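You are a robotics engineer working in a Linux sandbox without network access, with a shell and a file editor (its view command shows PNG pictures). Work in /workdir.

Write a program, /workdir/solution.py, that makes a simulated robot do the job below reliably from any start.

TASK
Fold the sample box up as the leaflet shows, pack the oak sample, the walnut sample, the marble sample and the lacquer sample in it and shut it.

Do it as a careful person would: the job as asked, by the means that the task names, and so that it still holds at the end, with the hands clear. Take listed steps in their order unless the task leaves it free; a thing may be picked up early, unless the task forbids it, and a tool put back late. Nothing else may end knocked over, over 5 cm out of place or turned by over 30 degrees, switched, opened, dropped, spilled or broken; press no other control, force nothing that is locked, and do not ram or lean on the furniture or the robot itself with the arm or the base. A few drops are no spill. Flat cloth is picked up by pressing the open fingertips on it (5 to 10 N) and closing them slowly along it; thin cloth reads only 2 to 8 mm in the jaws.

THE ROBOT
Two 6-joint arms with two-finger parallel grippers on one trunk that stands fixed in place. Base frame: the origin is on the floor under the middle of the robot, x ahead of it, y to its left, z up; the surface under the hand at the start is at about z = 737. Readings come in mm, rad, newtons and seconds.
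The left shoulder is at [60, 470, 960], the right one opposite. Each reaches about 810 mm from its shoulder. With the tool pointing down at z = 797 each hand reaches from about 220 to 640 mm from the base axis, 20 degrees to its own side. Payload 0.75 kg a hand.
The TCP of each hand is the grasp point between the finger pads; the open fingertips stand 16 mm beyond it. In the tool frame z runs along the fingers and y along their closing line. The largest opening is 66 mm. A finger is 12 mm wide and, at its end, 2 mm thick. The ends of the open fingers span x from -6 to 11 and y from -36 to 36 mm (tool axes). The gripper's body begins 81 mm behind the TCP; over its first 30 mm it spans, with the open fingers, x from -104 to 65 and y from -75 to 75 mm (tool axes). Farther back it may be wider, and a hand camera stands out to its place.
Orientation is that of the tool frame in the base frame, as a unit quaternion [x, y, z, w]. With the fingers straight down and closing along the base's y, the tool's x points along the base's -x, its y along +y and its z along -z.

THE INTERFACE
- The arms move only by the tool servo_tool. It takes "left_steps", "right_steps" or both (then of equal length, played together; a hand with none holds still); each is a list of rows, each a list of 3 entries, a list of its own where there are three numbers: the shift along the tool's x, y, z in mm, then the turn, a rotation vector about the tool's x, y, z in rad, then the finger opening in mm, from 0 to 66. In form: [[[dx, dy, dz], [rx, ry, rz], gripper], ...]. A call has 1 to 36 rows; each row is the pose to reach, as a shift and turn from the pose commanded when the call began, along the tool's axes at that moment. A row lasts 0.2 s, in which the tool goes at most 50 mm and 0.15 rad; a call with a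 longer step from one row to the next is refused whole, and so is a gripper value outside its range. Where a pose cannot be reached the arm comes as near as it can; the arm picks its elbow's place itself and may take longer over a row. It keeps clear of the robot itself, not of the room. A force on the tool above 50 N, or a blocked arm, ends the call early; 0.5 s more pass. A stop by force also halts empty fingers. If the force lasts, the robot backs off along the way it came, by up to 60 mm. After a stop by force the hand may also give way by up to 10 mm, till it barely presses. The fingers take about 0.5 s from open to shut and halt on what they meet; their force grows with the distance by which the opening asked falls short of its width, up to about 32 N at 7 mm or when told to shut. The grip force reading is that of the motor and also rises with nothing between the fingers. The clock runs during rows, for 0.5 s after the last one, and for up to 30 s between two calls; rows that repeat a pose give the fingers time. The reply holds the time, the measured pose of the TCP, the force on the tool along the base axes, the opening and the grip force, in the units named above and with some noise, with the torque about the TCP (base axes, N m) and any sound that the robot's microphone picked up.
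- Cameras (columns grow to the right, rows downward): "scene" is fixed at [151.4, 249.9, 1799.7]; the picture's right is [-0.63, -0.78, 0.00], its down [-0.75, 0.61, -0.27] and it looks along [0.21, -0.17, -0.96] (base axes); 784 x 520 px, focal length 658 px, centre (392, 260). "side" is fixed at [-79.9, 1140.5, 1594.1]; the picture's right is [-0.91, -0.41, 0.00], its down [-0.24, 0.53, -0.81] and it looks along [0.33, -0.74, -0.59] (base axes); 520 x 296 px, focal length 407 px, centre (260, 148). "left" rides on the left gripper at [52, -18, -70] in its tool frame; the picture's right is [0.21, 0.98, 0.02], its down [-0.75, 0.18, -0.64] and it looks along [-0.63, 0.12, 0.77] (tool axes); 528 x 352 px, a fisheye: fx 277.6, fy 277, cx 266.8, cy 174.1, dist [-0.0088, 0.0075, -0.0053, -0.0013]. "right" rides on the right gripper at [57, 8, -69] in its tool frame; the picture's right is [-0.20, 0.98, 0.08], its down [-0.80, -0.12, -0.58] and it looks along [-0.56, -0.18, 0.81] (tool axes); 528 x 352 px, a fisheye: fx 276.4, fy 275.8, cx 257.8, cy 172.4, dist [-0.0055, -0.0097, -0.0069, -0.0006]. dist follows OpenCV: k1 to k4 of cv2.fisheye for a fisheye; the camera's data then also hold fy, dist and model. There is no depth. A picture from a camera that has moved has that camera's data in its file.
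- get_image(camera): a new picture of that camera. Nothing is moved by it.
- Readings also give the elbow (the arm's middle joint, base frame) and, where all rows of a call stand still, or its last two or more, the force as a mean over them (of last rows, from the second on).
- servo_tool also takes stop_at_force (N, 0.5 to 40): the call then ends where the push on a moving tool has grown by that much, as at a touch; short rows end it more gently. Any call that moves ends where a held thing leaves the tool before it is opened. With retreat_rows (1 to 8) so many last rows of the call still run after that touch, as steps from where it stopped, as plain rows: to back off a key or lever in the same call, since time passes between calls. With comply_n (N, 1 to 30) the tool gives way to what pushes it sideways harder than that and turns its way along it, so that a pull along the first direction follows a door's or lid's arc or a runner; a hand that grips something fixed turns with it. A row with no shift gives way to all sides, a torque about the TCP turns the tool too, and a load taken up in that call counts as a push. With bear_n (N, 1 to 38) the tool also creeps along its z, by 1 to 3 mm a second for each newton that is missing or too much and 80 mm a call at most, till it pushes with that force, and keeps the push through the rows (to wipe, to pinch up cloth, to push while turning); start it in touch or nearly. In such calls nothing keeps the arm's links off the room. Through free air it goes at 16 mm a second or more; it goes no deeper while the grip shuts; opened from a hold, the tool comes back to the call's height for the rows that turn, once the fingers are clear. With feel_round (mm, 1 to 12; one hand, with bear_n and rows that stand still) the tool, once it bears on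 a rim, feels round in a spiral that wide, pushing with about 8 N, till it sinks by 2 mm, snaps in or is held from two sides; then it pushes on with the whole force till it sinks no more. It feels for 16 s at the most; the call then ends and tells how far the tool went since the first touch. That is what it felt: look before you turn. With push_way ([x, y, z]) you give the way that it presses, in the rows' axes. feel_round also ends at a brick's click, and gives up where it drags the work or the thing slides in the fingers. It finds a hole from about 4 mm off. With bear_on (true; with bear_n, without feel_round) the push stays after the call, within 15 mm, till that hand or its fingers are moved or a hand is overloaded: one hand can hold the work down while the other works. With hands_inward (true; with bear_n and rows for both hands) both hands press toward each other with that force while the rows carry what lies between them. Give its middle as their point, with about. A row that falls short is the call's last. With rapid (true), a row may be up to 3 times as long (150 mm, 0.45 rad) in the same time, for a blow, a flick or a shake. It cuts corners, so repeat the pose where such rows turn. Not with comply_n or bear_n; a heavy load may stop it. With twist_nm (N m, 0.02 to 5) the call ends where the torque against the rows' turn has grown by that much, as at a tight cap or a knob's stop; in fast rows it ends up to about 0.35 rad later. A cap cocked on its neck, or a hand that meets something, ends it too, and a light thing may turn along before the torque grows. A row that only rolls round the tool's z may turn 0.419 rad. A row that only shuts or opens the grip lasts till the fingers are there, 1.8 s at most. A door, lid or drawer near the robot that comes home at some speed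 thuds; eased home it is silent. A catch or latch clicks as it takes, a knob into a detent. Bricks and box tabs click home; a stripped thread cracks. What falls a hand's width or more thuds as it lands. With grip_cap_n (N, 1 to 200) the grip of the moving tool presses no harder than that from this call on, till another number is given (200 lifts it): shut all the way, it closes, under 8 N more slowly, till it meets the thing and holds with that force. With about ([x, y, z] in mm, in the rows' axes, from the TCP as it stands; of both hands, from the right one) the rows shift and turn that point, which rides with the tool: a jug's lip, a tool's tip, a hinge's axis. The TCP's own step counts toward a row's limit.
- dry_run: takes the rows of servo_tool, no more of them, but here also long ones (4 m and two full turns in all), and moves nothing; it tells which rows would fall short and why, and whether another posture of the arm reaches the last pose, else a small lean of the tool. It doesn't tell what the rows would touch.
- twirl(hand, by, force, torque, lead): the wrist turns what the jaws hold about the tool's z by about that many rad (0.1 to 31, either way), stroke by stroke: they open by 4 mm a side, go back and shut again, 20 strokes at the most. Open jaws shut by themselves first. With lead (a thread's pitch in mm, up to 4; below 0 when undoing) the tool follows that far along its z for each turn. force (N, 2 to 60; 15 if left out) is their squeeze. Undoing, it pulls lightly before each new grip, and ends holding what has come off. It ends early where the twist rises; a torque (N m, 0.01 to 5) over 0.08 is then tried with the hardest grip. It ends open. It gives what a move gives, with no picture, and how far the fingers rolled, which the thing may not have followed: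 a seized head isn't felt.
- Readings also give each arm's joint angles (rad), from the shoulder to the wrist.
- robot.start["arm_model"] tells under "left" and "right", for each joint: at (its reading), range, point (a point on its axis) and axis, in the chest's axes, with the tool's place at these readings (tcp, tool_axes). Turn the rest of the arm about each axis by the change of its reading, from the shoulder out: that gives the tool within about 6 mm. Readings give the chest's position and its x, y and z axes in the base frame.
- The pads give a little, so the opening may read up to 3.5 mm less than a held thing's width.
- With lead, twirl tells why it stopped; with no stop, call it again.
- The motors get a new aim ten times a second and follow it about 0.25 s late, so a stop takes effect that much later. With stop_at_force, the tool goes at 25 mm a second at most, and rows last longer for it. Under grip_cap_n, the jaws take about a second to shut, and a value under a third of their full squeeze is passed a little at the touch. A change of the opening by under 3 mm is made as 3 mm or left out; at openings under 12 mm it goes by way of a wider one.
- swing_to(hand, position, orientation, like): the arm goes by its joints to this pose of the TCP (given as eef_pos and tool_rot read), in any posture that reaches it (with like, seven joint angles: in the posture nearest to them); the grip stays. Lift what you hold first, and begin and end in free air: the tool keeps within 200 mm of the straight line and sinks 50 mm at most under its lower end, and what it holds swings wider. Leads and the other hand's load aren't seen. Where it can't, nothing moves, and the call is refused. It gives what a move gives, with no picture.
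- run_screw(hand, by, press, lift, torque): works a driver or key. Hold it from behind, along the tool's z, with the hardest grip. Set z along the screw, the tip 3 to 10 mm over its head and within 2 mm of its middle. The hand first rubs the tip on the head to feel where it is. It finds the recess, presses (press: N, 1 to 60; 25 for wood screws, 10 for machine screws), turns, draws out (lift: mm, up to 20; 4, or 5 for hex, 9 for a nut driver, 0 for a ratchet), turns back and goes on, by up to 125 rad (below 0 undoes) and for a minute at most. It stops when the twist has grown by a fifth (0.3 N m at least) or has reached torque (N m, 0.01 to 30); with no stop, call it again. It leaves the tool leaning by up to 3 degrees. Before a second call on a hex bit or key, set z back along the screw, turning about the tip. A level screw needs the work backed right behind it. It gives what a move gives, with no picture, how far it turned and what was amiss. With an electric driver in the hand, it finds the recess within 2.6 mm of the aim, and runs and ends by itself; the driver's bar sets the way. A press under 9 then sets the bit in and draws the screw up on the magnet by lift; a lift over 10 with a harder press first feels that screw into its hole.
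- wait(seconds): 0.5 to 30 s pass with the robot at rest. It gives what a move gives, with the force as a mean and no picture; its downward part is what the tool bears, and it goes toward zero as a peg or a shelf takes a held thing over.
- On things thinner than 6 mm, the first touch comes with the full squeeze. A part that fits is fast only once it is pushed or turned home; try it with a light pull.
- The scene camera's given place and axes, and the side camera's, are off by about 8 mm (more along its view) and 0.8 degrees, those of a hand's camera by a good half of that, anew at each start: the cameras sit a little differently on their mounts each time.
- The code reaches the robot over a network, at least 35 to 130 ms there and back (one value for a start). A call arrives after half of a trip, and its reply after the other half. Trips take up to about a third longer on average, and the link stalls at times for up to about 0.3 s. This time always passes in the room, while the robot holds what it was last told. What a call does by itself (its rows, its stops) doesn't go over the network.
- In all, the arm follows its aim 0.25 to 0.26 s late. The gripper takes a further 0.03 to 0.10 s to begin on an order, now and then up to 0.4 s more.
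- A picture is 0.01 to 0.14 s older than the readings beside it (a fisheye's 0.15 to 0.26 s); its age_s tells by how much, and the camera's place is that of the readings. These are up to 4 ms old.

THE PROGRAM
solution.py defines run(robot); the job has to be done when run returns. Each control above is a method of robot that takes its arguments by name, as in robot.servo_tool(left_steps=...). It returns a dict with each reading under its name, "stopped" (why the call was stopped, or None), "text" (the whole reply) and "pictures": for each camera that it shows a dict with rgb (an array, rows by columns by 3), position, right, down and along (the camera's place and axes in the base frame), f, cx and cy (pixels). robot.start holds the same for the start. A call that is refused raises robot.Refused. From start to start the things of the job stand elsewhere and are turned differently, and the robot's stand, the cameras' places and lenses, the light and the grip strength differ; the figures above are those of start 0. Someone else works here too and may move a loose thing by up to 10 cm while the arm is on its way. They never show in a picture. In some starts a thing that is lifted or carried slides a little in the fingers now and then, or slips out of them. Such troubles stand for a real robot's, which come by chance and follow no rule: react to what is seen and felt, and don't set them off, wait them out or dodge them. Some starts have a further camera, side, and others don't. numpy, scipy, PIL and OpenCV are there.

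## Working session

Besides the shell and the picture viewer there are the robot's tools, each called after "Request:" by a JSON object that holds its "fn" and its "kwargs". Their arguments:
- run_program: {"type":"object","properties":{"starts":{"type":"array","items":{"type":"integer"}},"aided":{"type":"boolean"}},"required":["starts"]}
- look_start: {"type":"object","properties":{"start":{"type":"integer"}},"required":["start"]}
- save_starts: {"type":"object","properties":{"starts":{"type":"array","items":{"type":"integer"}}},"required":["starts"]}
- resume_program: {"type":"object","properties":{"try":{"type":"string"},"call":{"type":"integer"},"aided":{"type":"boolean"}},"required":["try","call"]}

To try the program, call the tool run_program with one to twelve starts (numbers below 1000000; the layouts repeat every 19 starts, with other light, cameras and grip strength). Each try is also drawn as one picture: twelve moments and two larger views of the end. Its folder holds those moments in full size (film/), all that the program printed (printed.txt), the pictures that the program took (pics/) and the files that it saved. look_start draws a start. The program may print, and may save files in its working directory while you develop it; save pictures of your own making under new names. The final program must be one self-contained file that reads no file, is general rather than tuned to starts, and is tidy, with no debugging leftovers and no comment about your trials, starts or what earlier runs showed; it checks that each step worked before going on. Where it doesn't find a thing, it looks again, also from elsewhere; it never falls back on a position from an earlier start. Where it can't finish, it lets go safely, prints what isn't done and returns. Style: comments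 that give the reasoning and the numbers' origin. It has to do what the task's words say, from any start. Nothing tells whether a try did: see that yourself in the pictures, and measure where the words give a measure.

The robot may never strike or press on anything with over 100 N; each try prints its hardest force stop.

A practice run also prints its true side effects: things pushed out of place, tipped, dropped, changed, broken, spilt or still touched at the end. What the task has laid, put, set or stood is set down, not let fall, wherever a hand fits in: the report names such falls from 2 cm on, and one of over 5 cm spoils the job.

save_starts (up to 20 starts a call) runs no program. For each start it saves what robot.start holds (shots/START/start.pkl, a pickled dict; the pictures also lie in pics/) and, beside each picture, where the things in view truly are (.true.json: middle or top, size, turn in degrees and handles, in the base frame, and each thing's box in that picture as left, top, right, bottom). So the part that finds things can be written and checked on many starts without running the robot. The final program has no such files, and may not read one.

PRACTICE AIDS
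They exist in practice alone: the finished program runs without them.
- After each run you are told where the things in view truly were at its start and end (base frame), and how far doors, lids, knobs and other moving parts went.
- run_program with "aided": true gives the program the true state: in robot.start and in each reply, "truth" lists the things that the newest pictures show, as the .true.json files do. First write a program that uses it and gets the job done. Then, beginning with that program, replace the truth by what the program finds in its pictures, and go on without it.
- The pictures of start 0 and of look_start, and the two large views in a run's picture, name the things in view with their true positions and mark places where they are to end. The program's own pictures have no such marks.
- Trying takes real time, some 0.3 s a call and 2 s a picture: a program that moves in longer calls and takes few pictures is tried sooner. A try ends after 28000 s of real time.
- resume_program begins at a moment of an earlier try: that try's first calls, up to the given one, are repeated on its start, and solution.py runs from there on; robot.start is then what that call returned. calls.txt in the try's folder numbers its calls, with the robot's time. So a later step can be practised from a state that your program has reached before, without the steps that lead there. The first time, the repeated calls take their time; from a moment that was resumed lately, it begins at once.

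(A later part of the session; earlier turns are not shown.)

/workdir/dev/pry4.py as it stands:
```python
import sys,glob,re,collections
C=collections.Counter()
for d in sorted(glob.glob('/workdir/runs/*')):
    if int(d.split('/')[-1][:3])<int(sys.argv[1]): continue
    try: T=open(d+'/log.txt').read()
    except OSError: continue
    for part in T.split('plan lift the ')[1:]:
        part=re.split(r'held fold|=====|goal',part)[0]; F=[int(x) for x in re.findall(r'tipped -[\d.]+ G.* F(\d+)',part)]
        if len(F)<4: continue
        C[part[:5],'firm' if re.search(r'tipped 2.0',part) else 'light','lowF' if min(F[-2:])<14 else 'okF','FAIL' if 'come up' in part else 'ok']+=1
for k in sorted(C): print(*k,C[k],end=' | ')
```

Request:
{"fn": "run_program", "kwargs": {"starts": [22,23,24,25,26,28,29,31,32,37], "aided": true}}

```text
start 22: the program ran to its end; ended at 784 s after 379 calls; force stops 0; side effects: none; picture: runs/118_start22/film.png
truly, at the start (base frame, mm): sample box middle [424.0, 181.0, 735.0], turned 3.0 degrees; oak sample middle [276.0, -15.0, 743.0], turned 98.0 degrees; sample box inside top [424.0, 182.0, 736.0], turned 3.0 degrees; walnut sample middle [410.0, -159.0, 743.0], turned -80.0 degrees; marble sample middle [541.0, -130.0, 743.0], turned 77.0 degrees; lacquer sample middle [433.0, -62.0, 743.0], turned 95.0 degrees; sample box left side middle [309.0, 174.0, 735.0], turned to 0.0 degrees (shut 90.0, open 0.0); sample box left front ear middle [315.0, 62.0, 735.0], turned to -0.0 degrees (shut 90.0, open 0.0); sample box front wall middle [430.0, 70.0, 735.0], turned to -0.0 degrees (shut 90.0, open 0.0); sample box left back ear middle [303.0, 284.0, 735.0], turned to 0.0 degrees (shut 90.0, open 0.0);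 sample box inner wall middle [433.0, 16.0, 735.0], turned to 0.0 degrees (shut 90.0, open 0.0); sample box wall top middle [432.0, 43.0, 735.0], turned to -0.0 degrees (shut 90.0, open 0.0); sample box back wall middle [418.0, 291.0, 735.0], turned to -0.0 degrees (shut 90.0, open 0.0); sample box right side middle [540.0, 187.0, 735.0], turned to 0.0 degrees (shut 90.0, open 0.0); sample box right front ear middle [546.0, 75.0, 735.0], turned to -0.0 degrees (shut 90.0, open 0.0); sample box left lid wing middle [306.0, 394.0, 735.0], turned to 0.0 degrees (shut 90.0, open 0.0)
truly, at the end (base frame, mm): sample box middle [370.0, 68.0, 735.0], turned -5.0 degrees; oak sample middle [458.0, -383.0, 743.0], turned 103.0 degrees; sample box inside top [371.0, 70.0, 736.0], turned -5.0 degrees; walnut sample middle [509.0, -275.0, 743.0], turned -66.0 degrees; marble sample middle [581.0, -214.0, 743.0], turned 117.0 degrees; lacquer sample middle [288.0, -293.0, 743.0], turned 127.0 degrees; sample box left side middle [275.0, 76.0, 759.0], turned to 80.2 degrees (shut 90.0, open 0.0); sample box front wall middle [361.0, -43.0, 735.0], turned to 0.0 degrees (shut 90.0, open 0.0); sample box left front ear middle [266.0, -36.0, 758.0], turned to -1.2 degrees (shut 90.0, open 0.0); sample box wall top middle [359.0, -70.0, 735.0], turned to 0.1 degrees (shut 90.0, open 0.0); sample box right side middle [466.0, 60.0, 759.0], turned to 78.7 degrees (shut 90.0, open 0.0); sample box right front ear middle [457.0, -52.0, 758.0], turned to 0.0 degrees (shut 90.0, open 0.0); sample box inner wall middle [357.0, -97.0, 735.0], turned to -0.0 degrees (shut 90.0, open 0.0); sample box back wall middle [379.0, 178.0, 735.0], turned to -0.0 degrees (shut 90.0, open 0.0); sample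 box left back ear middle [284.0, 186.0, 758.0], turned to -1.2 degrees (shut 90.0, open 0.0); sample box right back ear middle [475.0, 170.0, 758.0], turned to 0.0 degrees (shut 90.0, open 0.0)
truly, parts that move: sample box left side turns from 90 (shut) to 0 (open) degrees: 0 at the start, 0 to 135.7 on the way, 80.2 at the end; sample box left front ear turns from 90 (shut) to 0 (open) degrees: -0 at the start, -2.5 to -0 on the way, -1.2 at the end; sample box front wall turns from 90 (shut) to 0 (open) degrees: -0 at the start, -0 to 0.6 on the way, 0 at the end; sample box left back ear turns from 90 (shut) to 0 (open) degrees: 0 at the start, -2.5 to 0 on the way, -1.2 at the end; sample box inner wall turns from 90 (shut) to 0 (open) degrees: 0 at the start, 0 to 0 on the way, -0 at the end; sample box wall top turns from 90 (shut) to 0 (open) degrees: -0 at the start, -0 to 0.1 on the way, 0.1 at the end; sample box back wall turns from 90 (shut) to 0 (open) degrees: -0 at the start, -0.1 to 0.2 on the way, -0 at the end; sample box right side turns from 90 (shut) to 0 (open) degrees: 0 at the start, 0 to 132.6 on the way, 78.7 at the end
Could not fold the right back ear: swing_to was refused: it found no way there; nothing moved.
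The hands could not be drawn back: swing_to was refused: it found no way there; nothing moved.

start 23: the program ran to its end; ended at 2014 s after 866 calls; force stops 0; side effects: none; picture: runs/118_start23/film.png
truly, at the start (base frame, mm): sample box middle [411.0, 118.0, 733.0], turned 6.0 degrees; oak sample middle [558.0, -128.0, 740.0], turned 19.0 degrees; sample box inside top [411.0, 120.0, 734.0], turned 6.0 degrees; walnut sample middle [422.0, -217.0, 740.0], turned -43.0 degrees; marble sample middle [517.0, -280.0, 740.0], turned -156.0 degrees; lacquer sample middle [331.0, -157.0, 740.0], turned 121.0 degrees; sample box left side middle [296.0, 105.0, 733.0], turned to 0.0 degrees (shut 90.0, open 0.0); sample box left front ear middle [309.0, -6.0, 733.0], turned to -0.0 degrees (shut 90.0, open 0.0); sample box front wall middle [424.0, 8.0, 733.0], turned to -0.0 degrees (shut 90.0, open 0.0); sample box inner wall middle [430.0, -46.0, 733.0], turned to 0.0 degrees (shut 90.0, open 0.0); sample box left back ear middle [284.0, 215.0, 733.0], turned to 0.0 degrees (shut 90.0, open 0.0); sample box wall top middle [427.0, -19.0, 733.0], turned to -0.0 degrees (shut 90.0, open 0.0); sample box back wall middle [399.0, 229.0, 733.0], turned to -0.0 degrees (shut 90.0, open 0.0); sample box right side middle [526.0, 131.0, 733.0], turned to 0.0 degrees (shut 90.0, open 0.0); sample box right front ear middle [539.0, 20.0, 733.0], turned to -0.0 degrees (shut 90.0, open 0.0); sample box left lid wing middle [281.0, 325.0, 733.0], turned to 0.0 degrees (shut 90.0, open 0.0)
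truly, at the end (base frame, mm): sample box middle [407.0, -24.0, 733.0], turned 0.0 degrees; oak sample middle [440.0, 13.0, 743.0], turned -1.0 degrees; sample box inside top [407.0, -23.0, 734.0], turned 0.0 degrees; walnut sample middle [374.0, 12.0, 743.0], turned -2.0 degrees; marble sample middle [436.0, -65.0, 743.0], turned 180.0 degrees; lacquer sample middle [371.0, -61.0, 743.0], turned 179.0 degrees; sample box left front ear middle [344.0, -107.0, 757.0], turned to 89.6 degrees (shut 90.0, open 0.0); sample box wall top middle [406.0, -108.0, 781.0], turned to 91.9 degrees (shut 90.0, open 0.0); sample box front wall middle [406.0, -111.0, 757.0], turned to 89.4 degrees (shut 90.0, open 0.0); sample box inner wall middle [406.0, -104.0, 757.0], turned to 87.2 degrees (shut 90.0, open 0.0); sample box lid flap middle [406.0, -100.0, 761.0], turned to 86.8 degrees (shut 90.0, open 0.0); sample box right front ear middle [469.0, -108.0, 757.0], turned to 89.6 degrees (shut 90.0, open 0.0); sample box left back ear middle [343.0, 60.0, 757.0], turned to 89.4 degrees (shut 90.0, open 0.0); sample box back wall middle [407.0, 63.0, 757.0], turned to 87.4 degrees (shut 90.0, open 0.0); sample box left side middle [315.0, -24.0, 757.0], turned to 89.6 degrees (shut 90.0, open 0.0); sample box left lid wing middle [321.0, -20.0, 762.0], turned to 93.2 degrees (shut 90.0, open 0.0)
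truly, parts that move: sample box left side turns from 90 (shut) to 0 (open) degrees: 0 at the start, 0 to 134.4 on the way, 89.6 at the end; sample box left front ear turns from 90 (shut) to 0 (open) degrees: -0 at the start, -0.6 to 145.7 on the way, 89.6 at the end; sample box front wall turns from 90 (shut) to 0 (open) degrees: -0 at the start, -0.1 to 93.8 on the way, 89.4 at the end; sample box inner wall turns from 90 (shut) to 0 (open) degrees: 0 at the start, -0.3 to 108.8 on the way, 87.2 at the end; sample box left back ear turns from 90 (shut) to 0 (open) degrees: 0 at the start, -0.6 to 155 on the way, 89.4 at the end; sample box wall top turns from 90 (shut) to 0 (open) degrees: -0 at the start, -0 to 95.6 on the way, 91.9 at the end; sample box back wall turns from 90 (shut) to 0 (open) degrees: -0 at the start, -0.8 to 90.6 on the way, 87.4 at the end; sample box right side turns from 90 (shut) to 0 (open) degrees: 0 at the start, 0 to 134.6 on the way, 89.6 at the end

start 24: the program ran to its end; ended at 1892 s after 858 calls; force stops 0; side effects: none; picture: runs/118_start24/film.png
truly, at the start (base frame, mm): sample box middle [304.0, 249.0, 746.0], turned 48.0 degrees; oak sample middle [579.0, 3.0, 753.0], turned 156.0 degrees; sample box inside top [303.0, 250.0, 748.0], turned 48.0 degrees; walnut sample middle [547.0, -100.0, 753.0], turned -81.0 degrees; marble sample middle [604.0, 117.0, 753.0], turned -145.0 degrees; lacquer sample middle [442.0, -23.0, 753.0], turned 88.0 degrees; sample box left front ear middle [311.0, 88.0, 746.0], turned to -0.0 degrees (shut 90.0, open 0.0); sample box front wall middle [387.0, 176.0, 746.0], turned to -0.0 degrees (shut 90.0, open 0.0); sample box left side middle [227.0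, 163.0, 746.0], turned to 0.0 degrees (shut 90.0, open 0.0); sample box wall top middle [407.0, 157.0, 746.0], turned to -0.0 degrees (shut 90.0, open 0.0); sample box inner wall middle [427.0, 140.0, 746.0], turned to 0.0 degrees (shut 90.0, open 0.0); sample box back wall middle [221.0, 323.0, 746.0], turned to -0.0 degrees (shut 90.0, open 0.0); sample box right front ear middle [465.0, 261.0, 746.0], turned to -0.0 degrees (shut 90.0, open 0.0); sample box right side middle [381.0, 336.0, 746.0], turned to 0.0 degrees (shut 90.0, open 0.0); sample box left back ear middle [145.0, 236.0, 746.0], turned to 0.0 degrees (shut 90.0, open 0.0); sample box right back ear middle [298.0, 409.0, 746.0], turned to 0.0 degrees (shut 90.0, open 0.0)
truly, at the end (base frame, mm): sample box middle [400.0, -18.0, 746.0], turned 11.0 degrees; oak sample middle [425.0, 34.0, 756.0], turned -169.0 degrees; sample box inside top [399.0, -16.0, 748.0], turned 11.0 degrees; walnut sample middle [362.0, 15.0, 756.0], turned 11.0 degrees; marble sample middle [439.0, -38.0, 756.0], turned -167.0 degrees; lacquer sample middle [377.0, -61.0, 756.0], turned -169.0 degrees; leaflet middle [492.0, 554.0, 877.0], turned -49.0 degrees; sample box left front ear middle [354.0, -112.0, 771.0], turned to 89.6 degrees (shut 90.0, open 0.0); sample box wall top middle [416.0, -100.0, 795.0], turned to 87.1 degrees (shut 90.0, open 0.0); sample box front wall middle [416.0, -103.0, 770.0], turned to 89.4 degrees (shut 90.0, open 0.0); sample box inner wall middle [415.0, -96.0, 771.0], turned to 92.1 degrees (shut 90.0, open 0.0); sample box lid flap middle [414.0, -92.0, 775.0], turned to 87.1 degrees (shut 90.0, open 0.0); sample box back wall middle [383.0, 68.0, 770.0], turned to 87.3 degrees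 (shut 90.0, open 0.0); sample box left back ear middle [320.0, 52.0, 771.0], turned to 89.4 degrees (shut 90.0, open 0.0); sample box right back ear middle [447.0, 76.0, 771.0], turned to 89.4 degrees (shut 90.0, open 0.0); sample box left side middle [310.0, -36.0, 770.0], turned to 89.2 degrees (shut 90.0, open 0.0)
truly, parts that move: sample box left front ear turns from 90 (shut) to 0 (open) degrees: -0 at the start, -4 to 142.2 on the way, 89.6 at the end; sample box front wall turns from 90 (shut) to 0 (open) degrees: -0 at the start, -0.1 to 91.5 on the way, 89.4 at the end; sample box left side turns from 90 (shut) to 0 (open) degrees: 0 at the start, 0 to 136.4 on the way, 89.2 at the end; sample box wall top turns from 90 (shut) to 0 (open) degrees: -0 at the start, -0 to 90.9 on the way, 87.1 at the end; sample box inner wall turns from 90 (shut) to 0 (open) degrees: 0 at the start, -0.3 to 97.6 on the way, 92.1 at the end; sample box back wall turns from 90 (shut) to 0 (open) degrees: -0 at the start, -1.5 to 90.6 on the way, 87.3 at the end; sample box right front ear turns from 90 (shut) to 0 (open) degrees: -0 at the start, -1.2 to 149.7 on the way, 89.6 at the end; sample box right side turns from 90 (shut) to 0 (open) degrees: 0 at the start, 0 to 134.4 on the way, 89.2 at the end

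start 25: the program ran to its end; ended at 1630 s after 729 calls; force stops 0; side effects: none; picture: runs/118_start25/film.png
truly, at the start (base frame, mm): sample box middle [345.0, 307.0, 740.0], turned 17.0 degrees; oak sample middle [500.0, 26.0, 748.0], turned -1.0 degrees; sample box inside top [344.0, 308.0, 742.0], turned 17.0 degrees; walnut sample middle [383.0, -49.0, 748.0], turned -178.0 degrees; marble sample middle [270.0, -27.0, 748.0], turned 157.0 degrees; lacquer sample middle [477.0, -122.0, 748.0], turned 107.0 degrees; sample box inner wall middle [393.0, 149.0, 740.0], turned to 0.0 degrees (shut 90.0, open 0.0); sample box wall top middle [385.0, 175.0, 740.0], turned to -0.0 degrees (shut 90.0, open 0.0); sample box left front ear middle [267.0, 165.0, 740.0], turned to -0.0 degrees (shut 90.0, open 0.0); sample box right side middle [455.0, 341.0, 740.0], turned to 0.0 degrees (shut 90.0, open 0.0); sample box right back ear middle [422.0, 446.0, 740.0], turned to 0.0 degrees (shut 90.0, open 0.0); sample box back wall middle [312.0, 413.0, 740.0], turned to -0.0 degrees (shut 90.0, open 0.0); sample box front wall middle [377.0, 201.0, 740.0], turned to -0.0 degrees (shut 90.0, open 0.0); leaflet middle [648.0, 406.0, 871.0], turned -76.0 degrees; sample box right lid wing middle [381.0, 547.0, 740.0], turned to 0.0 degrees (shut 90.0, open 0.0); sample box right front ear middle [488.0, 233.0, 740.0], turned to -0.0 degrees (shut 90.0, open 0.0)
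truly, at the end (base frame, mm): sample box middle [383.0, -33.0, 740.0], turned 1.0 degrees; oak sample middle [418.0, 6.0, 751.0], turned 3.0 degrees; sample box inside top [383.0, -32.0, 742.0], turned 1.0 degrees; walnut sample middle [356.0, 8.0, 751.0], turned -179.0 degrees; marble sample middle [424.0, -61.0, 751.0], turned -177.0 degrees; lacquer sample middle [357.0, -65.0, 751.0], turned -179.0 degrees; sample box wall top middle [384.0, -117.0, 788.0], turned to 91.9 degrees (shut 90.0, open 0.0); sample box left front ear middle [321.0, -118.0, 765.0], turned to 89.6 degrees (shut 90.0, open 0.0); sample box front wall middle [384.0, -120.0, 764.0], turned to 89.4 degrees (shut 90.0, open 0.0); sample box inner wall middle [384.0, -113.0, 764.0], turned to 87.3 degrees (shut 90.0, open 0.0); sample box lid flap middle [384.0, -109.0, 768.0], turned to 86.8 degrees (shut 90.0, open 0.0); leaflet middle [648.0, 406.0, 871.0], turned -76.0 degrees; sample box left back ear middle [317.0, 49.0, 764.0], turned to 89.4 degrees (shut 90.0, open 0.0); sample box back wall middle [382.0, 54.0, 764.0], turned to 87.4 degrees (shut 90.0, open 0.0); sample box left side middle [291.0, -35.0, 764.0], turned to 89.6 degrees (shut 90.0, open 0.0); sample box left lid wing middle [297.0, -31.0, 769.0], turned to 92.6 degrees (shut 90.0, open 0.0)
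truly, parts that move: sample box inner wall turns from 90 (shut) to 0 (open) degrees: 0 at the start, -0.2 to 116.3 on the way, 87.3 at the end; sample box wall top turns from 90 (shut) to 0 (open) degrees: -0 at the start, -0 to 94.3 on the way, 91.9 at the end; sample box left front ear turns from 90 (shut) to 0 (open) degrees: -0 at the start, -3.2 to 144.5 on the way, 89.6 at the end; sample box right side turns from 90 (shut) to 0 (open) degrees: 0 at the start, 0 to 133.8 on the way, 89.5 at the end; sample box right back ear turns from 90 (shut) to 0 (open) degrees: 0 at the start, 0 to 156.2 on the way, 89.4 at the end; sample box back wall turns from 90 (shut) to 0 (open) degrees: -0 at the start, -0.7 to 90.6 on the way, 87.4 at the end; sample box front wall turns from 90 (shut) to 0 (open) degrees: -0 at the start, -0.1 to 90.6 on the way, 89.4 at the end; sample box right lid wing turns from 90 (shut) to 0 (open) degrees: 0 at the start, 0 to 151.5 on the way, 90.1 at the end

start 26: the program ran to its end; ended at 1888 s after 817 calls; force stops 0; side effects: none; picture: runs/118_start26/film.png
truly, at the start (base frame, mm): sample box middle [379.0, 164.0, 734.0], turned 13.0 degrees; oak sample middle [431.0, -102.0, 741.0], turned 3.0 degrees; sample box inside top [379.0, 166.0, 735.0], turned 13.0 degrees; walnut sample middle [492.0, -225.0, 741.0], turned -179.0 degrees; marble sample middle [391.0, -264.0, 741.0], turned -126.0 degrees; lacquer sample middle [316.0, -112.0, 741.0], turned 12.0 degrees; sample box back wall middle [355.0, 272.0, 734.0], turned to -0.0 degrees (shut 90.0, open 0.0); sample box right side middle [492.0, 190.0, 734.0], turned to 0.0 degrees (shut 90.0, open 0.0); sample box front wall middle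 [403.0, 56.0, 734.0], turned to -0.0 degrees (shut 90.0, open 0.0); sample box left side middle [266.0, 139.0, 734.0], turned to 0.0 degrees (shut 90.0, open 0.0); sample box wall top middle [409.0, 29.0, 734.0], turned to -0.0 degrees (shut 90.0, open 0.0); sample box right back ear middle [467.0, 297.0, 734.0], turned to 0.0 degrees (shut 90.0, open 0.0); sample box right front ear middle [516.0, 80.0, 734.0], turned to -0.0 degrees (shut 90.0, open 0.0); sample box left back ear middle [242.0, 246.0, 734.0], turned to 0.0 degrees (shut 90.0, open 0.0); sample box inner wall middle [415.0, 3.0, 734.0], turned to 0.0 degrees (shut 90.0, open 0.0); sample box left front ear middle [291.0, 29.0, 734.0], turned to -0.0 degrees (shut 90.0, open 0.0)
truly, at the end (base frame, mm): sample box middle [405.0, -28.0, 734.0], turned 1.0 degrees; oak sample middle [439.0, 10.0, 744.0], turned 3.0 degrees; sample box inside top [405.0, -27.0, 735.0], turned 1.0 degrees; walnut sample middle [370.0, 11.0, 744.0], turned -180.0 degrees; marble sample middle [437.0, -67.0, 744.0], turned 0.0 degrees; lacquer sample middle [373.0, -64.0, 744.0], turned 0.0 degrees; sample box left front ear middle [344.0, -113.0, 758.0], turned to 89.6 degrees (shut 90.0, open 0.0); sample box wall top middle [406.0, -112.0, 782.0], turned to 89.9 degrees (shut 90.0, open 0.0); sample box front wall middle [406.0, -115.0, 758.0], turned to 89.4 degrees (shut 90.0, open 0.0); sample box inner wall middle [406.0, -108.0, 758.0], turned to 89.2 degrees (shut 90.0, open 0.0); sample box lid flap middle [406.0, -103.0, 761.0], turned to 86.7 degrees (shut 90.0, open 0.0); sample box right front ear middle [469.0, -111.0, 758.0], turned to 89.6 degrees (shut 90.0, open 0.0); sample box left back ear middle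 [339.0, 54.0, 758.0], turned to 89.4 degrees (shut 90.0, open 0.0); sample box back wall middle [404.0, 59.0, 758.0], turned to 87.4 degrees (shut 90.0, open 0.0); sample box left side middle [313.0, -29.0, 758.0], turned to 89.6 degrees (shut 90.0, open 0.0); sample box left lid wing middle [319.0, -25.0, 763.0], turned to 92.7 degrees (shut 90.0, open 0.0)
truly, parts that move: sample box back wall turns from 90 (shut) to 0 (open) degrees: -0 at the start, -0.7 to 90.6 on the way, 87.4 at the end; sample box right side turns from 90 (shut) to 0 (open) degrees: 0 at the start, 0 to 136.7 on the way, 89.6 at the end; sample box front wall turns from 90 (shut) to 0 (open) degrees: -0 at the start, -0.1 to 93.4 on the way, 89.4 at the end; sample box left side turns from 90 (shut) to 0 (open) degrees: 0 at the start, 0 to 135.5 on the way, 89.6 at the end; sample box wall top turns from 90 (shut) to 0 (open) degrees: -0 at the start, -0.1 to 94 on the way, 89.9 at the end; sample box right back ear turns from 90 (shut) to 0 (open) degrees: 0 at the start, -4.5 to 156.7 on the way, 89.4 at the end; sample box right front ear turns from 90 (shut) to 0 (open) degrees: -0 at the start, -4.5 to 145.2 on the way, 89.6 at the end; sample box left back ear turns from 90 (shut) to 0 (open) degrees: 0 at the start, -2.2 to 154.9 on the way, 89.4 at the end

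start 28: the program ran to its end; ended at 1998 s after 844 calls; force stops 0; side effects: none; picture: runs/118_start28/film.png
truly, at the start (base frame, mm): sample box middle [412.0, 219.0, 739.0], turned -13.0 degrees; oak sample middle [319.0, -197.0, 746.0], turned 74.0 degrees; sample box inside top [413.0, 221.0, 741.0], turned -13.0 degrees; walnut sample middle [614.0, -166.0, 746.0], turned 9.0 degrees; marble sample middle [310.0, -34.0, 746.0], turned -129.0 degrees; lacquer sample middle [447.0, -78.0, 746.0], turned -33.0 degrees; sample box left front ear middle [274.0, 136.0, 739.0], turned to -0.0 degrees (shut 90.0, open 0.0); sample box front wall middle [387.0, 111.0, 739.0], turned to -0.0 degrees (shut 90.0, open 0.0); sample box wall top middle [381.0, 84.0, 739.0], turned to -0.0 degrees (shut 90.0, open 0.0); sample box inner wall middle [375.0, 58.0, 739.0], turned to 0.0 degrees (shut 90.0, open 0.0); sample box left side middle [300.0, 245.0, 739.0], turned to 0.0 degrees (shut 90.0, open 0.0); sample box right front ear middle [499.0, 83.0, 739.0], turned to -0.0 degrees (shut 90.0, open 0.0); sample box right side middle [525.0, 193.0, 739.0], turned to 0.0 degrees (shut 90.0, open 0.0); sample box left back ear middle [325.0, 353.0, 739.0], turned to 0.0 degrees (shut 90.0, open 0.0); sample box back wall middle [438.0, 327.0, 739.0], turned to -0.0 degrees (shut 90.0, open 0.0); sample box right back ear middle [550.0, 300.0, 739.0], turned to 0.0 degrees (shut 90.0, open 0.0)
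truly, at the end (base frame, mm): sample box middle [395.0, -39.0, 739.0], turned 0.0 degrees; sample box inside top [395.0, -38.0, 741.0], turned 0.0 degrees; walnut sample middle [362.0, -3.0, 749.0], turned 0.0 degrees; marble sample middle [430.0, -76.0, 749.0], turned -2.0 degrees; lacquer sample middle [363.0, -77.0, 749.0], turned -2.0 degrees; sample box wall top middle [394.0, -123.0, 787.0], turned to 90.2 degrees (shut 90.0, open 0.0); sample box left front ear middle [332.0, -122.0, 763.0], turned to 89.6 degrees (shut 90.0, open 0.0); sample box front wall middle [394.0, -126.0, 763.0], turned to 89.4 degrees (shut 90.0, open 0.0); sample box inner wall middle [394.0, -119.0, 763.0], turned to 88.9 degrees (shut 90.0, open 0.0); sample box lid flap middle [394.0, -115.0, 767.0], turned to 86.7 degrees (shut 90.0, open 0.0); sample box right front ear middle [457.0, -123.0, 763.0], turned to 89.6 degrees (shut 90.0, open 0.0); sample box left back ear middle [331.0, 45.0, 763.0], turned to 89.4 degrees (shut 90.0, open 0.0); sample box left side middle [303.0, -39.0, 763.0], turned to 89.3 degrees (shut 90.0, open 0.0); sample box left lid wing middle [309.0, -35.0, 768.0], turned to 92.1 degrees (shut 90.0, open 0.0); sample box back wall middle [396.0, 48.0, 763.0], turned to 87.4 degrees (shut 90.0, open 0.0); sample box lid middle [395.0, -32.0, 787.0], turned to 92.9 degrees (shut 90.0, open 0.0)
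truly, parts that move: sample box left front ear turns from 90 (shut) to 0 (open) degrees: -0 at the start, -2.5 to 143.6 on the way, 89.6 at the end; sample box front wall turns from 90 (shut) to 0 (open) degrees: -0 at the start, -0.1 to 93.2 on the way, 89.4 at the end; sample box wall top turns from 90 (shut) to 0 (open) degrees: -0 at the start, -0.1 to 93.8 on the way, 90.2 at the end; sample box inner wall turns from 90 (shut) to 0 (open) degrees: 0 at the start, -0.4 to 122.5 on the way, 88.9 at the end; sample box left side turns from 90 (shut) to 0 (open) degrees: 0 at the start, 0 to 135.7 on the way, 89.3 at the end; sample box right front ear turns from 90 (shut) to 0 (open) degrees: -0 at the start, -4.8 to 145.5 on the way, 89.6 at the end; sample box right side turns from 90 (shut) to 0 (open) degrees: 0 at the start, 0 to 136.8 on the way, 89.6 at the end; sample box left back ear turns from 90 (shut) to 0 (open) degrees: 0 at the start, -2.5 to 153.8 on the way, 89.4 at the end

start 29: the program ran to its end; ended at 1381 s after 722 calls; force stops 0; side effects: none; picture: runs/118_start29/film.png
truly, at the start (base frame, mm): sample box middle [321.0, 123.0, 738.0], turned 24.0 degrees; oak sample middle [631.0, -154.0, 745.0], turned 67.0 degrees; sample box inside top [321.0, 124.0, 740.0], turned 24.0 degrees; walnut sample middle [515.0, 144.0, 745.0], turned -55.0 degrees; marble sample middle [453.0, -104.0, 745.0], turned -92.0 degrees; lacquer sample middle [536.0, -8.0, 745.0], turned 119.0 degrees; sample box right side middle [427.0, 170.0, 738.0], turned to 0.0 degrees (shut 90.0, open 0.0); sample box inner wall middle [389.0, -28.0, 738.0], turned to 0.0 degrees (shut 90.0, open 0.0); sample box right back ear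 middle [381.0, 271.0, 738.0], turned to 0.0 degrees (shut 90.0, open 0.0); sample box wall top middle [378.0, -3.0, 738.0], turned to -0.0 degrees (shut 90.0, open 0.0); sample box back wall middle [276.0, 224.0, 738.0], turned to -0.0 degrees (shut 90.0, open 0.0); sample box left front ear middle [262.0, -27.0, 738.0], turned to -0.0 degrees (shut 90.0, open 0.0); sample box front wall middle [367.0, 22.0, 738.0], turned to -0.0 degrees (shut 90.0, open 0.0); sample box right front ear middle [473.0, 68.0, 738.0], turned to -0.0 degrees (shut 90.0, open 0.0); sample box right lid wing middle [327.0, 366.0, 738.0], turned to 0.0 degrees (shut 90.0, open 0.0); sample box left side middle [216.0, 75.0, 738.0], turned to 0.0 degrees (shut 90.0, open 0.0)
truly, at the end (base frame, mm): sample box middle [426.0, 47.0, 738.0], turned 12.0 degrees; oak sample middle [631.0, -154.0, 745.0], turned 67.0 degrees; sample box inside top [426.0, 49.0, 740.0], turned 12.0 degrees; walnut sample middle [329.0, 442.0, 745.0], turned -98.0 degrees; marble sample middle [553.0, -230.0, 745.0], turned -64.0 degrees; lacquer sample middle [641.0, -251.0, 745.0], turned 110.0 degrees; sample box lid flap middle [361.0, 358.0, 738.0], turned to -0.0 degrees (shut 90.0, open 0.0); sample box left lid wing middle [278.0, 241.0, 738.0], turned to 0.2 degrees (shut 90.0, open 0.0); sample box lid middle [382.0, 259.0, 738.0], turned to 0.0 degrees (shut 90.0, open 0.0); sample box right lid wing middle [485.0, 284.0, 738.0], turned to 0.0 degrees (shut 90.0, open 0.0); leaflet middle [595.0, 410.0, 869.0], turned -51.0 degrees; sample box left back ear middle [291.0, 132.0, 741.0], turned to 0.2 degrees (shut 90.0, open 0.0); sample box back wall middle [404.0, 156.0, 738.0], turned to -0.0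 degrees (shut 90.0, open 0.0); sample box left front ear middle [337.0, -86.0, 741.0], turned to 0.1 degrees (shut 90.0, open 0.0); sample box right back ear middle [517.0, 179.0, 738.0], turned to 0.0 degrees (shut 90.0, open 0.0); sample box inner wall middle [460.0, -114.0, 738.0], turned to 0.0 degrees (shut 90.0, open 0.0)
truly, parts that move: sample box right side turns from 90 (shut) to 0 (open) degrees: 0 at the start, 0 to 0 on the way, 0 at the end; sample box inner wall turns from 90 (shut) to 0 (open) degrees: 0 at the start, 0 to 0.1 on the way, 0 at the end; sample box right back ear turns from 90 (shut) to 0 (open) degrees: 0 at the start, 0 to 0 on the way, 0 at the end; sample box wall top turns from 90 (shut) to 0 (open) degrees: -0 at the start, -0.1 to 0.1 on the way, -0 at the end; sample box back wall turns from 90 (shut) to 0 (open) degrees: -0 at the start, -0 to 0.5 on the way, -0 at the end; sample box left front ear turns from 90 (shut) to 0 (open) degrees: -0 at the start, -0 to 0.1 on the way, 0.1 at the end; sample box front wall turns from 90 (shut) to 0 (open) degrees: -0 at the start, -0 to 0.3 on the way, 0.3 at the end; sample box right front ear turns from 90 (shut) to 0 (open) degrees: -0 at the start, -0 to 0.1 on the way, 0 at the end
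Could not fold the left side: the left side did not come up.

start 31: the program ran to its end; ended at 2404 s after 1088 calls; force stops 0; side effects: none; picture: runs/118_start31/film.png
truly, at the start (base frame, mm): sample box middle [275.0, 244.0, 739.0], turned 43.0 degrees; oak sample middle [517.0, 18.0, 746.0], turned -51.0 degrees; sample box inside top [274.0, 245.0, 740.0], turned 43.0 degrees; walnut sample middle [426.0, 23.0, 746.0], turned -90.0 degrees; marble sample middle [566.0, 128.0, 746.0], turned -27.0 degrees; lacquer sample middle [546.0, 226.0, 746.0], turned -101.0 degrees; sample box right side middle [360.0, 323.0, 739.0], turned to 0.0 degrees (shut 90.0, open 0.0); sample box right back ear middle [284.0, 403.0, 739.0], turned to 0.0 degrees (shut 90.0, open 0.0); sample box right front ear middle [437.0, 241.0, 739.0], turned to -0.0 degrees (shut 90.0, open 0.0); sample box back wall middle [200.0, 324.0, 739.0], turned to -0.0 degrees (shut 90.0, open 0.0); sample box front wall middle [351.0, 163.0, 739.0], turned to -0.0 degrees (shut 90.0, open 0.0); sample box wall top middle [370.0, 143.0, 739.0], turned to -0.0 degrees (shut 90.0, open 0.0); sample box right lid wing middle [202.0, 476.0, 739.0], turned to 0.0 degrees (shut 90.0, open 0.0); sample box inner wall middle [388.0, 123.0, 739.0], turned to 0.0 degrees (shut 90.0, open 0.0); leaflet middle [486.0, 574.0, 870.0], turned -42.0 degrees; sample box left side middle [191.0, 164.0, 739.0], turned to 0.0 degrees (shut 90.0, open 0.0)
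truly, at the end (base frame, mm): sample box middle [446.0, 5.0, 739.0], turned 6.0 degrees; oak sample middle [477.0, 51.0, 749.0], turned 6.0 degrees; sample box inside top [445.0, 7.0, 740.0], turned 6.0 degrees; walnut sample middle [412.0, 52.0, 749.0], turned 7.0 degrees; marble sample middle [488.0, -27.0, 749.0], turned 7.0 degrees; lacquer sample middle [418.0, -34.0, 749.0], turned -175.0 degrees; sample box lid flap middle [421.0, 255.0, 882.0], turned to -25.4 degrees (shut 90.0, open 0.0); sample box left lid wing middle [338.0, 167.0, 821.0], turned to 76.9 degrees (shut 90.0, open 0.0); sample box lid middle [428.0, 188.0, 808.0], turned to 47.9 degrees (shut 90.0, open 0.0); leaflet middle [486.0, 574.0, 870.0], turned -42.0 degrees; sample box right lid wing middle [516.0, 184.0, 822.0], turned to 89.3 degrees (shut 90.0, open 0.0); sample box left front ear middle [392.0, -84.0, 763.0], turned to 89.6 degrees (shut 90.0, open 0.0); sample box left back ear middle [373.0, 82.0, 763.0], turned to 88.9 degrees (shut 90.0, open 0.0); sample box back wall middle [435.0, 116.0, 741.0], turned to 4.8 degrees (shut 90.0, open 0.0); sample box wall top middle [454.0, -78.0, 787.0], turned to 94.1 degrees (shut 90.0, open 0.0); sample box front wall middle [454.0, -81.0, 763.0], turned to 89.4 degrees (shut 90.0, open 0.0)
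truly, parts that move: sample box right side turns from 90 (shut) to 0 (open) degrees: 0 at the start, 0 to 133.9 on the way, 89.8 at the end; sample box right back ear turns from 90 (shut) to 0 (open) degrees: 0 at the start, 0 to 159.6 on the way, 88.9 at the end; sample box right front ear turns from 90 (shut) to 0 (open) degrees: -0 at the start, -2.9 to 154.6 on the way, 89.6 at the end; sample box back wall turns from 90 (shut) to 0 (open) degrees: -0 at the start, -2 to 90.6 on the way, 4.8 at the end; sample box front wall turns from 90 (shut) to 0 (open) degrees: -0 at the start, -0.2 to 90.6 on the way, 89.4 at the end; sample box wall top turns from 90 (shut) to 0 (open) degrees: -0 at the start, -0 to 94.8 on the way, 94.1 at the end; sample box right lid wing turns from 90 (shut) to 0 (open) degrees: 0 at the start, 0 to 151.1 on the way, 89.3 at the end; sample box inner wall turns from 90 (shut) to 0 (open) degrees: 0 at the start, -2 to 101.7 on the way, 85 at the end
Could not shut the box: the box was not recognised.

start 32: the program ran to its end; ended at 1836 s after 818 calls; force stops 0; side effects: none; picture: runs/118_start32/film.png
truly, at the start (base frame, mm): sample box middle [481.0, 33.0, 735.0], turned 7.0 degrees; oak sample middle [460.0, -227.0, 742.0], turned -83.0 degrees; sample box inside top [480.0, 34.0, 736.0], turned 7.0 degrees; walnut sample middle [374.0, -199.0, 742.0], turned 96.0 degrees; marble sample middle [605.0, -163.0, 742.0], turned -25.0 degrees; lacquer sample middle [304.0, -123.0, 742.0], turned -31.0 degrees; sample box inner wall middle [500.0, -131.0, 735.0], turned to 0.0 degrees (shut 90.0, open 0.0); sample box wall top middle [497.0, -105.0, 735.0], turned to 0.0 degrees (shut 90.0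, open 0.0); sample box left front ear middle [379.0, -93.0, 735.0], turned to -0.0 degrees (shut 90.0, open 0.0); sample box front wall middle [494.0, -77.0, 735.0], turned to -0.0 degrees (shut 90.0, open 0.0); sample box left side middle [366.0, 19.0, 735.0], turned to -0.0 degrees (shut 90.0, open 0.0); sample box left back ear middle [353.0, 128.0, 735.0], turned to 0.0 degrees (shut 90.0, open 0.0); sample box right front ear middle [609.0, -65.0, 735.0], turned to 0.0 degrees (shut 90.0, open 0.0); sample box back wall middle [467.0, 143.0, 735.0], turned to -0.0 degrees (shut 90.0, open 0.0); sample box left lid wing middle [350.0, 238.0, 735.0], turned to 0.0 degrees (shut 90.0, open 0.0); sample box lid middle [455.0, 247.0, 735.0], turned to 0.0 degrees (shut 90.0, open 0.0)
truly, at the end (base frame, mm): sample box middle [392.0, -45.0, 735.0], turned -1.0 degrees; oak sample middle [427.0, -8.0, 745.0], turned 0.0 degrees; sample box inside top [392.0, -43.0, 736.0], turned -1.0 degrees; walnut sample middle [360.0, -8.0, 745.0], turned 178.0 degrees; marble sample middle [426.0, -81.0, 745.0], turned 0.0 degrees; lacquer sample middle [359.0, -82.0, 745.0], turned -2.0 degrees; sample box wall top middle [391.0, -128.0, 783.0], turned to 91.0 degrees (shut 90.0, open 0.0); sample box left front ear middle [329.0, -127.0, 759.0], turned to 89.6 degrees (shut 90.0, open 0.0); sample box front wall middle [391.0, -131.0, 759.0], turned to 89.4 degrees (shut 90.0, open 0.0); sample box inner wall middle [391.0, -124.0, 759.0], turned to 88.1 degrees (shut 90.0, open 0.0); sample box lid flap middle [391.0, -120.0, 762.0], turned to 86.8 degrees (shut 90.0, open 0.0); sample box right front ear middle [453.0, -129.0, 759.0], turned to 89.6 degrees (shut 90.0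, open 0.0); sample box left side middle [301.0, -43.0, 759.0], turned to 89.6 degrees (shut 90.0, open 0.0); sample box left lid wing middle [306.0, -39.0, 764.0], turned to 93.2 degrees (shut 90.0, open 0.0); sample box left back ear middle [329.0, 40.0, 759.0], turned to 89.4 degrees (shut 90.0, open 0.0); sample box lid middle [392.0, -37.0, 782.0], turned to 92.9 degrees (shut 90.0, open 0.0)
truly, parts that move: sample box inner wall turns from 90 (shut) to 0 (open) degrees: 0 at the start, -0.3 to 109.6 on the way, 88.1 at the end; sample box wall top turns from 90 (shut) to 0 (open) degrees: 0 at the start, -0.1 to 94 on the way, 91 at the end; sample box left front ear turns from 90 (shut) to 0 (open) degrees: -0 at the start, -0.1 to 145.3 on the way, 89.6 at the end; sample box front wall turns from 90 (shut) to 0 (open) degrees: -0 at the start, -0.1 to 90.6 on the way, 89.4 at the end; sample box left side turns from 90 (shut) to 0 (open) degrees: -0 at the start, -0 to 133.7 on the way, 89.6 at the end; sample box left back ear turns from 90 (shut) to 0 (open) degrees: 0 at the start, 0 to 153.7 on the way, 89.4 at the end; sample box right front ear turns from 90 (shut) to 0 (open) degrees: 0 at the start, -0.3 to 147.1 on the way, 89.6 at the end; sample box back wall turns from 90 (shut) to 0 (open) degrees: -0 at the start, -0.1 to 90.6 on the way, 87.4 at the end

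start 37: the program ran to its end; ended at 1700 s after 726 calls; force stops 0; side effects: none; picture: runs/118_start37/film.png
truly, at the start (base frame, mm): sample box middle [333.0, 52.0, 734.0], turned -7.0 degrees; oak sample middle [384.0, -182.0, 743.0], turned -89.0 degrees; sample box inside top [333.0, 54.0, 736.0], turned -7.0 degrees; walnut sample middle [507.0, -234.0, 743.0], turned 175.0 degrees; marble sample middle [267.0, -312.0, 743.0], turned -133.0 degrees; lacquer sample middle [491.0, -394.0, 743.0], turned -43.0 degrees; sample box front wall middle [320.0, -58.0, 734.0], turned to -0.0 degrees (shut 90.0, open 0.0); sample box left side middle [218.0, 66.0, 734.0], turned to 0.0 degrees (shut 90.0, open 0.0); sample box wall top middle [317.0, -85.0, 734.0], turned to -0.0 degrees (shut 90.0, open 0.0); sample box left front ear middle [205.0, -46.0, 734.0], turned to -0.0 degrees (shut 90.0, open 0.0); sample box inner wall middle [314.0, -112.0, 734.0], turned to 0.0 degrees (shut 90.0, open 0.0); sample box back wall middle [346.0, 162.0, 734.0], turned to -0.0 degrees (shut 90.0, open 0.0); sample box right side middle [448.0, 39.0, 734.0], turned to 0.0 degrees (shut 90.0, open 0.0); sample box left back ear middle [231.0, 175.0, 734.0], turned to 0.0 degrees (shut 90.0, open 0.0); sample box right front ear middle [435.0, -73.0, 734.0], turned to -0.0 degrees (shut 90.0, open 0.0); sample box right back ear middle [461.0, 148.0, 734.0], turned to 0.0 degrees (shut 90.0, open 0.0)
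truly, at the end (base frame, mm): sample box middle [396.0, -38.0, 734.0], turned 0.0 degrees; oak sample middle [430.0, 0.0, 746.0], turned 0.0 degrees; sample box inside top [396.0, -37.0, 736.0], turned 0.0 degrees; walnut sample middle [365.0, -3.0, 746.0], turned 179.0 degrees; marble sample middle [429.0, -72.0, 746.0], turned 179.0 degrees; lacquer sample middle [363.0, -74.0, 746.0], turned 0.0 degrees; sample box wall top middle [396.0, -122.0, 783.0], turned to 89.4 degrees (shut 90.0, open 0.0); sample box left front ear middle [334.0, -122.0, 759.0], turned to 89.6 degrees (shut 90.0, open 0.0); sample box front wall middle [396.0, -125.0, 759.0], turned to 89.4 degrees (shut 90.0, open 0.0); sample box inner wall middle [396.0, -118.0, 759.0], turned to 89.8 degrees (shut 90.0, open 0.0); sample box lid flap middle [396.0, -114.0, 762.0], turned to 86.7 degrees (shut 90.0, open 0.0); sample box right front ear middle [458.0, -122.0, 759.0], turned to 89.6 degrees (shut 90.0, open 0.0); sample box left back ear middle [331.0, 45.0, 759.0], turned to 89.4 degrees (shut 90.0, open 0.0); sample box back wall middle [396.0, 49.0, 759.0], turned to 87.4 degrees (shut 90.0, open 0.0); sample box left side middle [304.0, -39.0, 759.0], turned to 89.6 degrees (shut 90.0, open 0.0); sample box left lid wing middle [309.0, -35.0, 763.0], turned to 92.2 degrees (shut 90.0, open 0.0)
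truly, parts that move: sample box front wall turns from 90 (shut) to 0 (open) degrees: -0 at the start, -0.1 to 92.7 on the way, 89.4 at the end; sample box left side turns from 90 (shut) to 0 (open) degrees: 0 at the start, 0 to 136.3 on the way, 89.6 at the end; sample box wall top turns from 90 (shut) to 0 (open) degrees: -0 at the start, -0 to 93.9 on the way, 89.4 at the end; sample box left front ear turns from 90 (shut) to 0 (open) degrees: -0 at the start, -3.8 to 142.1 on the way, 89.6 at the end; sample box inner wall turns from 90 (shut) to 0 (open) degrees: 0 at the start, -0.3 to 123.5 on the way, 89.8 at the end; sample box back wall turns from 90 (shut) to 0 (open) degrees: -0 at the start, -0.3 to 90.6 on the way, 87.4 at the end; sample box right side turns from 90 (shut) to 0 (open) degrees: 0 at the start, 0 to 138.3 on the way, 89.6 at the end; sample box left back ear turns from 90 (shut) to 0 (open) degrees: 0 at the start, -3.8 to 153.4 on the way, 89.4 at the end
```

```bash
cd /workdir && python3 dev/sum.py 118; python3 dev/pry4.py 118
```

```text
## 118_start22 last step 4 pushes 2 maxerr 4 
  [2]#207 the left side did not come up LS135 
  [3]#297 the right side did not come up RS131 
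  [4]#361 the right arm was stopped: out of reach 
  [4]#361 swing_to was refused: it found no way there; nothing moved 
  [4]#361 swing_to was refused: it found no way there; nothing moved 
  [4]#361 swing_to was refused: it found no way there; nothing moved 
  [4]#361 swing_to was refused: it found no way there; nothing moved 
  [4]#361 swing_to was refused: it found no way there; nothing moved 
  [4]#361 swing_to was refused: it found no way there; nothing moved 
  [4]#361 swing_to was refused: it found no way there; nothing moved 
  [4]#361 swing_to was refused: it found no way there; nothing moved
## 118_start23 last step 18 pushes 4 maxerr 3 
  [1]#86 the lacquer sample slipped out of the fingers 
  [2]#202 the left side did not come up LS134 
  [3]#297 the right side did not come up 
  [3]#332 the right side did not come up RS134 [4]tight-33 
  [4]#390 the right arm finds no free way [4]tight2 RBE158 LBE155 RFE145 LFE146 rWT94 RW152 LW156 FL111 
  [15]#743 the walnut sample slipped out of the fingers bFL101 fL93
## 118_start24 last step 18 pushes 7 maxerr 4 
  [2]#266 the left side did not come up LS136 RS134 [4]tight-30 
  [4]#406 the right arm finds no free way [4]tight-7 RBE156 LBE154 RFE149 LFE142 rWT89 RW150 LW156 FL111 bFL104 fL92
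## 118_start25 last step 18 pushes 3 maxerr 6 LS135 RS133 RBE156 LBE154 RFE147 LFE144 rWT94 RW151 LW155 FL110 bFL100 fL93
## 118_start26 last step 18 pushes 4 maxerr 10 
  [2]#236 the left side did not come up LS135 
  [3]#307 the right side did not come up RS136 RBE156 LBE155 RFE145 LFE143 pWT58 rWT76 rWT90 rWT94 RW154 LW157 FL111 
  [15]#699 the walnut sample slipped out of the fingers bFL107 fL93
## 118_start28 last step 18 pushes 5 maxerr 2 
  [2]#192 the left side did not come up 
  [2]#224 the left side did not come up 
  [2]#247 the left side did not come up LS136 
  [3]#357 the right side did not come up 
  [3]#391 the right side did not come up RS135 RBE156 LBE154 RFE146 LFE144 pWT58 rWT71 rWT86 rWT92 RW154 LW157 FL111 bFL103 fL93
## 118_start29 last step 2 pushes 14 maxerr 2 
  [2]#281 the left side did not come up 
  [2]#313 the left side did not come up 
  [2]#412 the left side did not come up 
  [2]#462 the left side did not come up 
  [2]#516 the left side did not come up 
  [2]#549 the left side did not come up 
  [2]#627 the left side did not come up 
  [2]#659 the left side did not come up 
  [2]#721 the left side did not come up
## 118_start31 last step 18 pushes 11 maxerr 10 
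  [1]#95 no hand reaches to take the marble sample LS133 RS133 RBE160 LBE156 RFE154 LFE145 
  [9]#581 no hand reaches to fold the front wall 
  [9]#627 no hand reaches to fold the front wall rWT94 RW150 LW154 FL111 fL92 
  [18]#927 the lid is not flush [18]#954 share 0.50 
  [18]#954 the box was not recognised [18]#974 share 0.45 
  [18]#974 the box was not recognised [18]#982 share 0.50 [18]#991 share 0.50 
  [18]#991 the box was not recognised [18]#999 share 0.53 [18]#1008 share 0.51 [18]#1019 share 0.57 fL93 [18]#1047 share 0.53 
  [18]#1047 the lid is not flush 
  [18]#1067 something is in the left hand's way [18]#1075 share 0.43 
  [18]#1075 the box was not recognised [18]#1081 share 0.43 
  [18]#1081 the box was not recognised [18]#1087 share 0.43 
  [18]#1087 the box was not recognised
## 118_start32 last step 18 pushes 6 maxerr 4 
  [1]#65 the oak sample slipped out of the fingers 
  [1]#91 the oak sample slipped out of the fingers LS133 RS129 RBE154 LBE153 RFE147 LFE145 rWT94 RW150 LW156 FL111 bFL106 fL93
## 118_start37 last step 18 pushes 5 maxerr 6 [1]#111 share 0.60 [1]#128 share 0.63 [1]#170 share 0.13 
  [1]#170 the box was not recognised [1]#176 share 0.46 
  [1]#176 the box was not recognised [1]#182 share 0.53 LS136 [3]#280 share 0.58 RS136 [4]#321 share 0.64 RBE158 LBE153 [5]#353 share 0.61 RFE148 LFE142 pWT54 rWT75 rWT88 rWT94 RW152 LW157 FL112 bFL104 fL93
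inner firm okF ok 1 | inner light okF ok 8 | left  firm lowF FAIL 3 | left  firm okF FAIL 2 | left  firm okF ok 5 | left  light lowF FAIL 4 | left  light okF FAIL 7 | left  light okF ok 4 | right firm lowF FAIL 1 | right firm okF FAIL 1 | right firm okF ok 2 | right light lowF ok 2 | right light okF FAIL 4 | right light okF ok 5 | 
```

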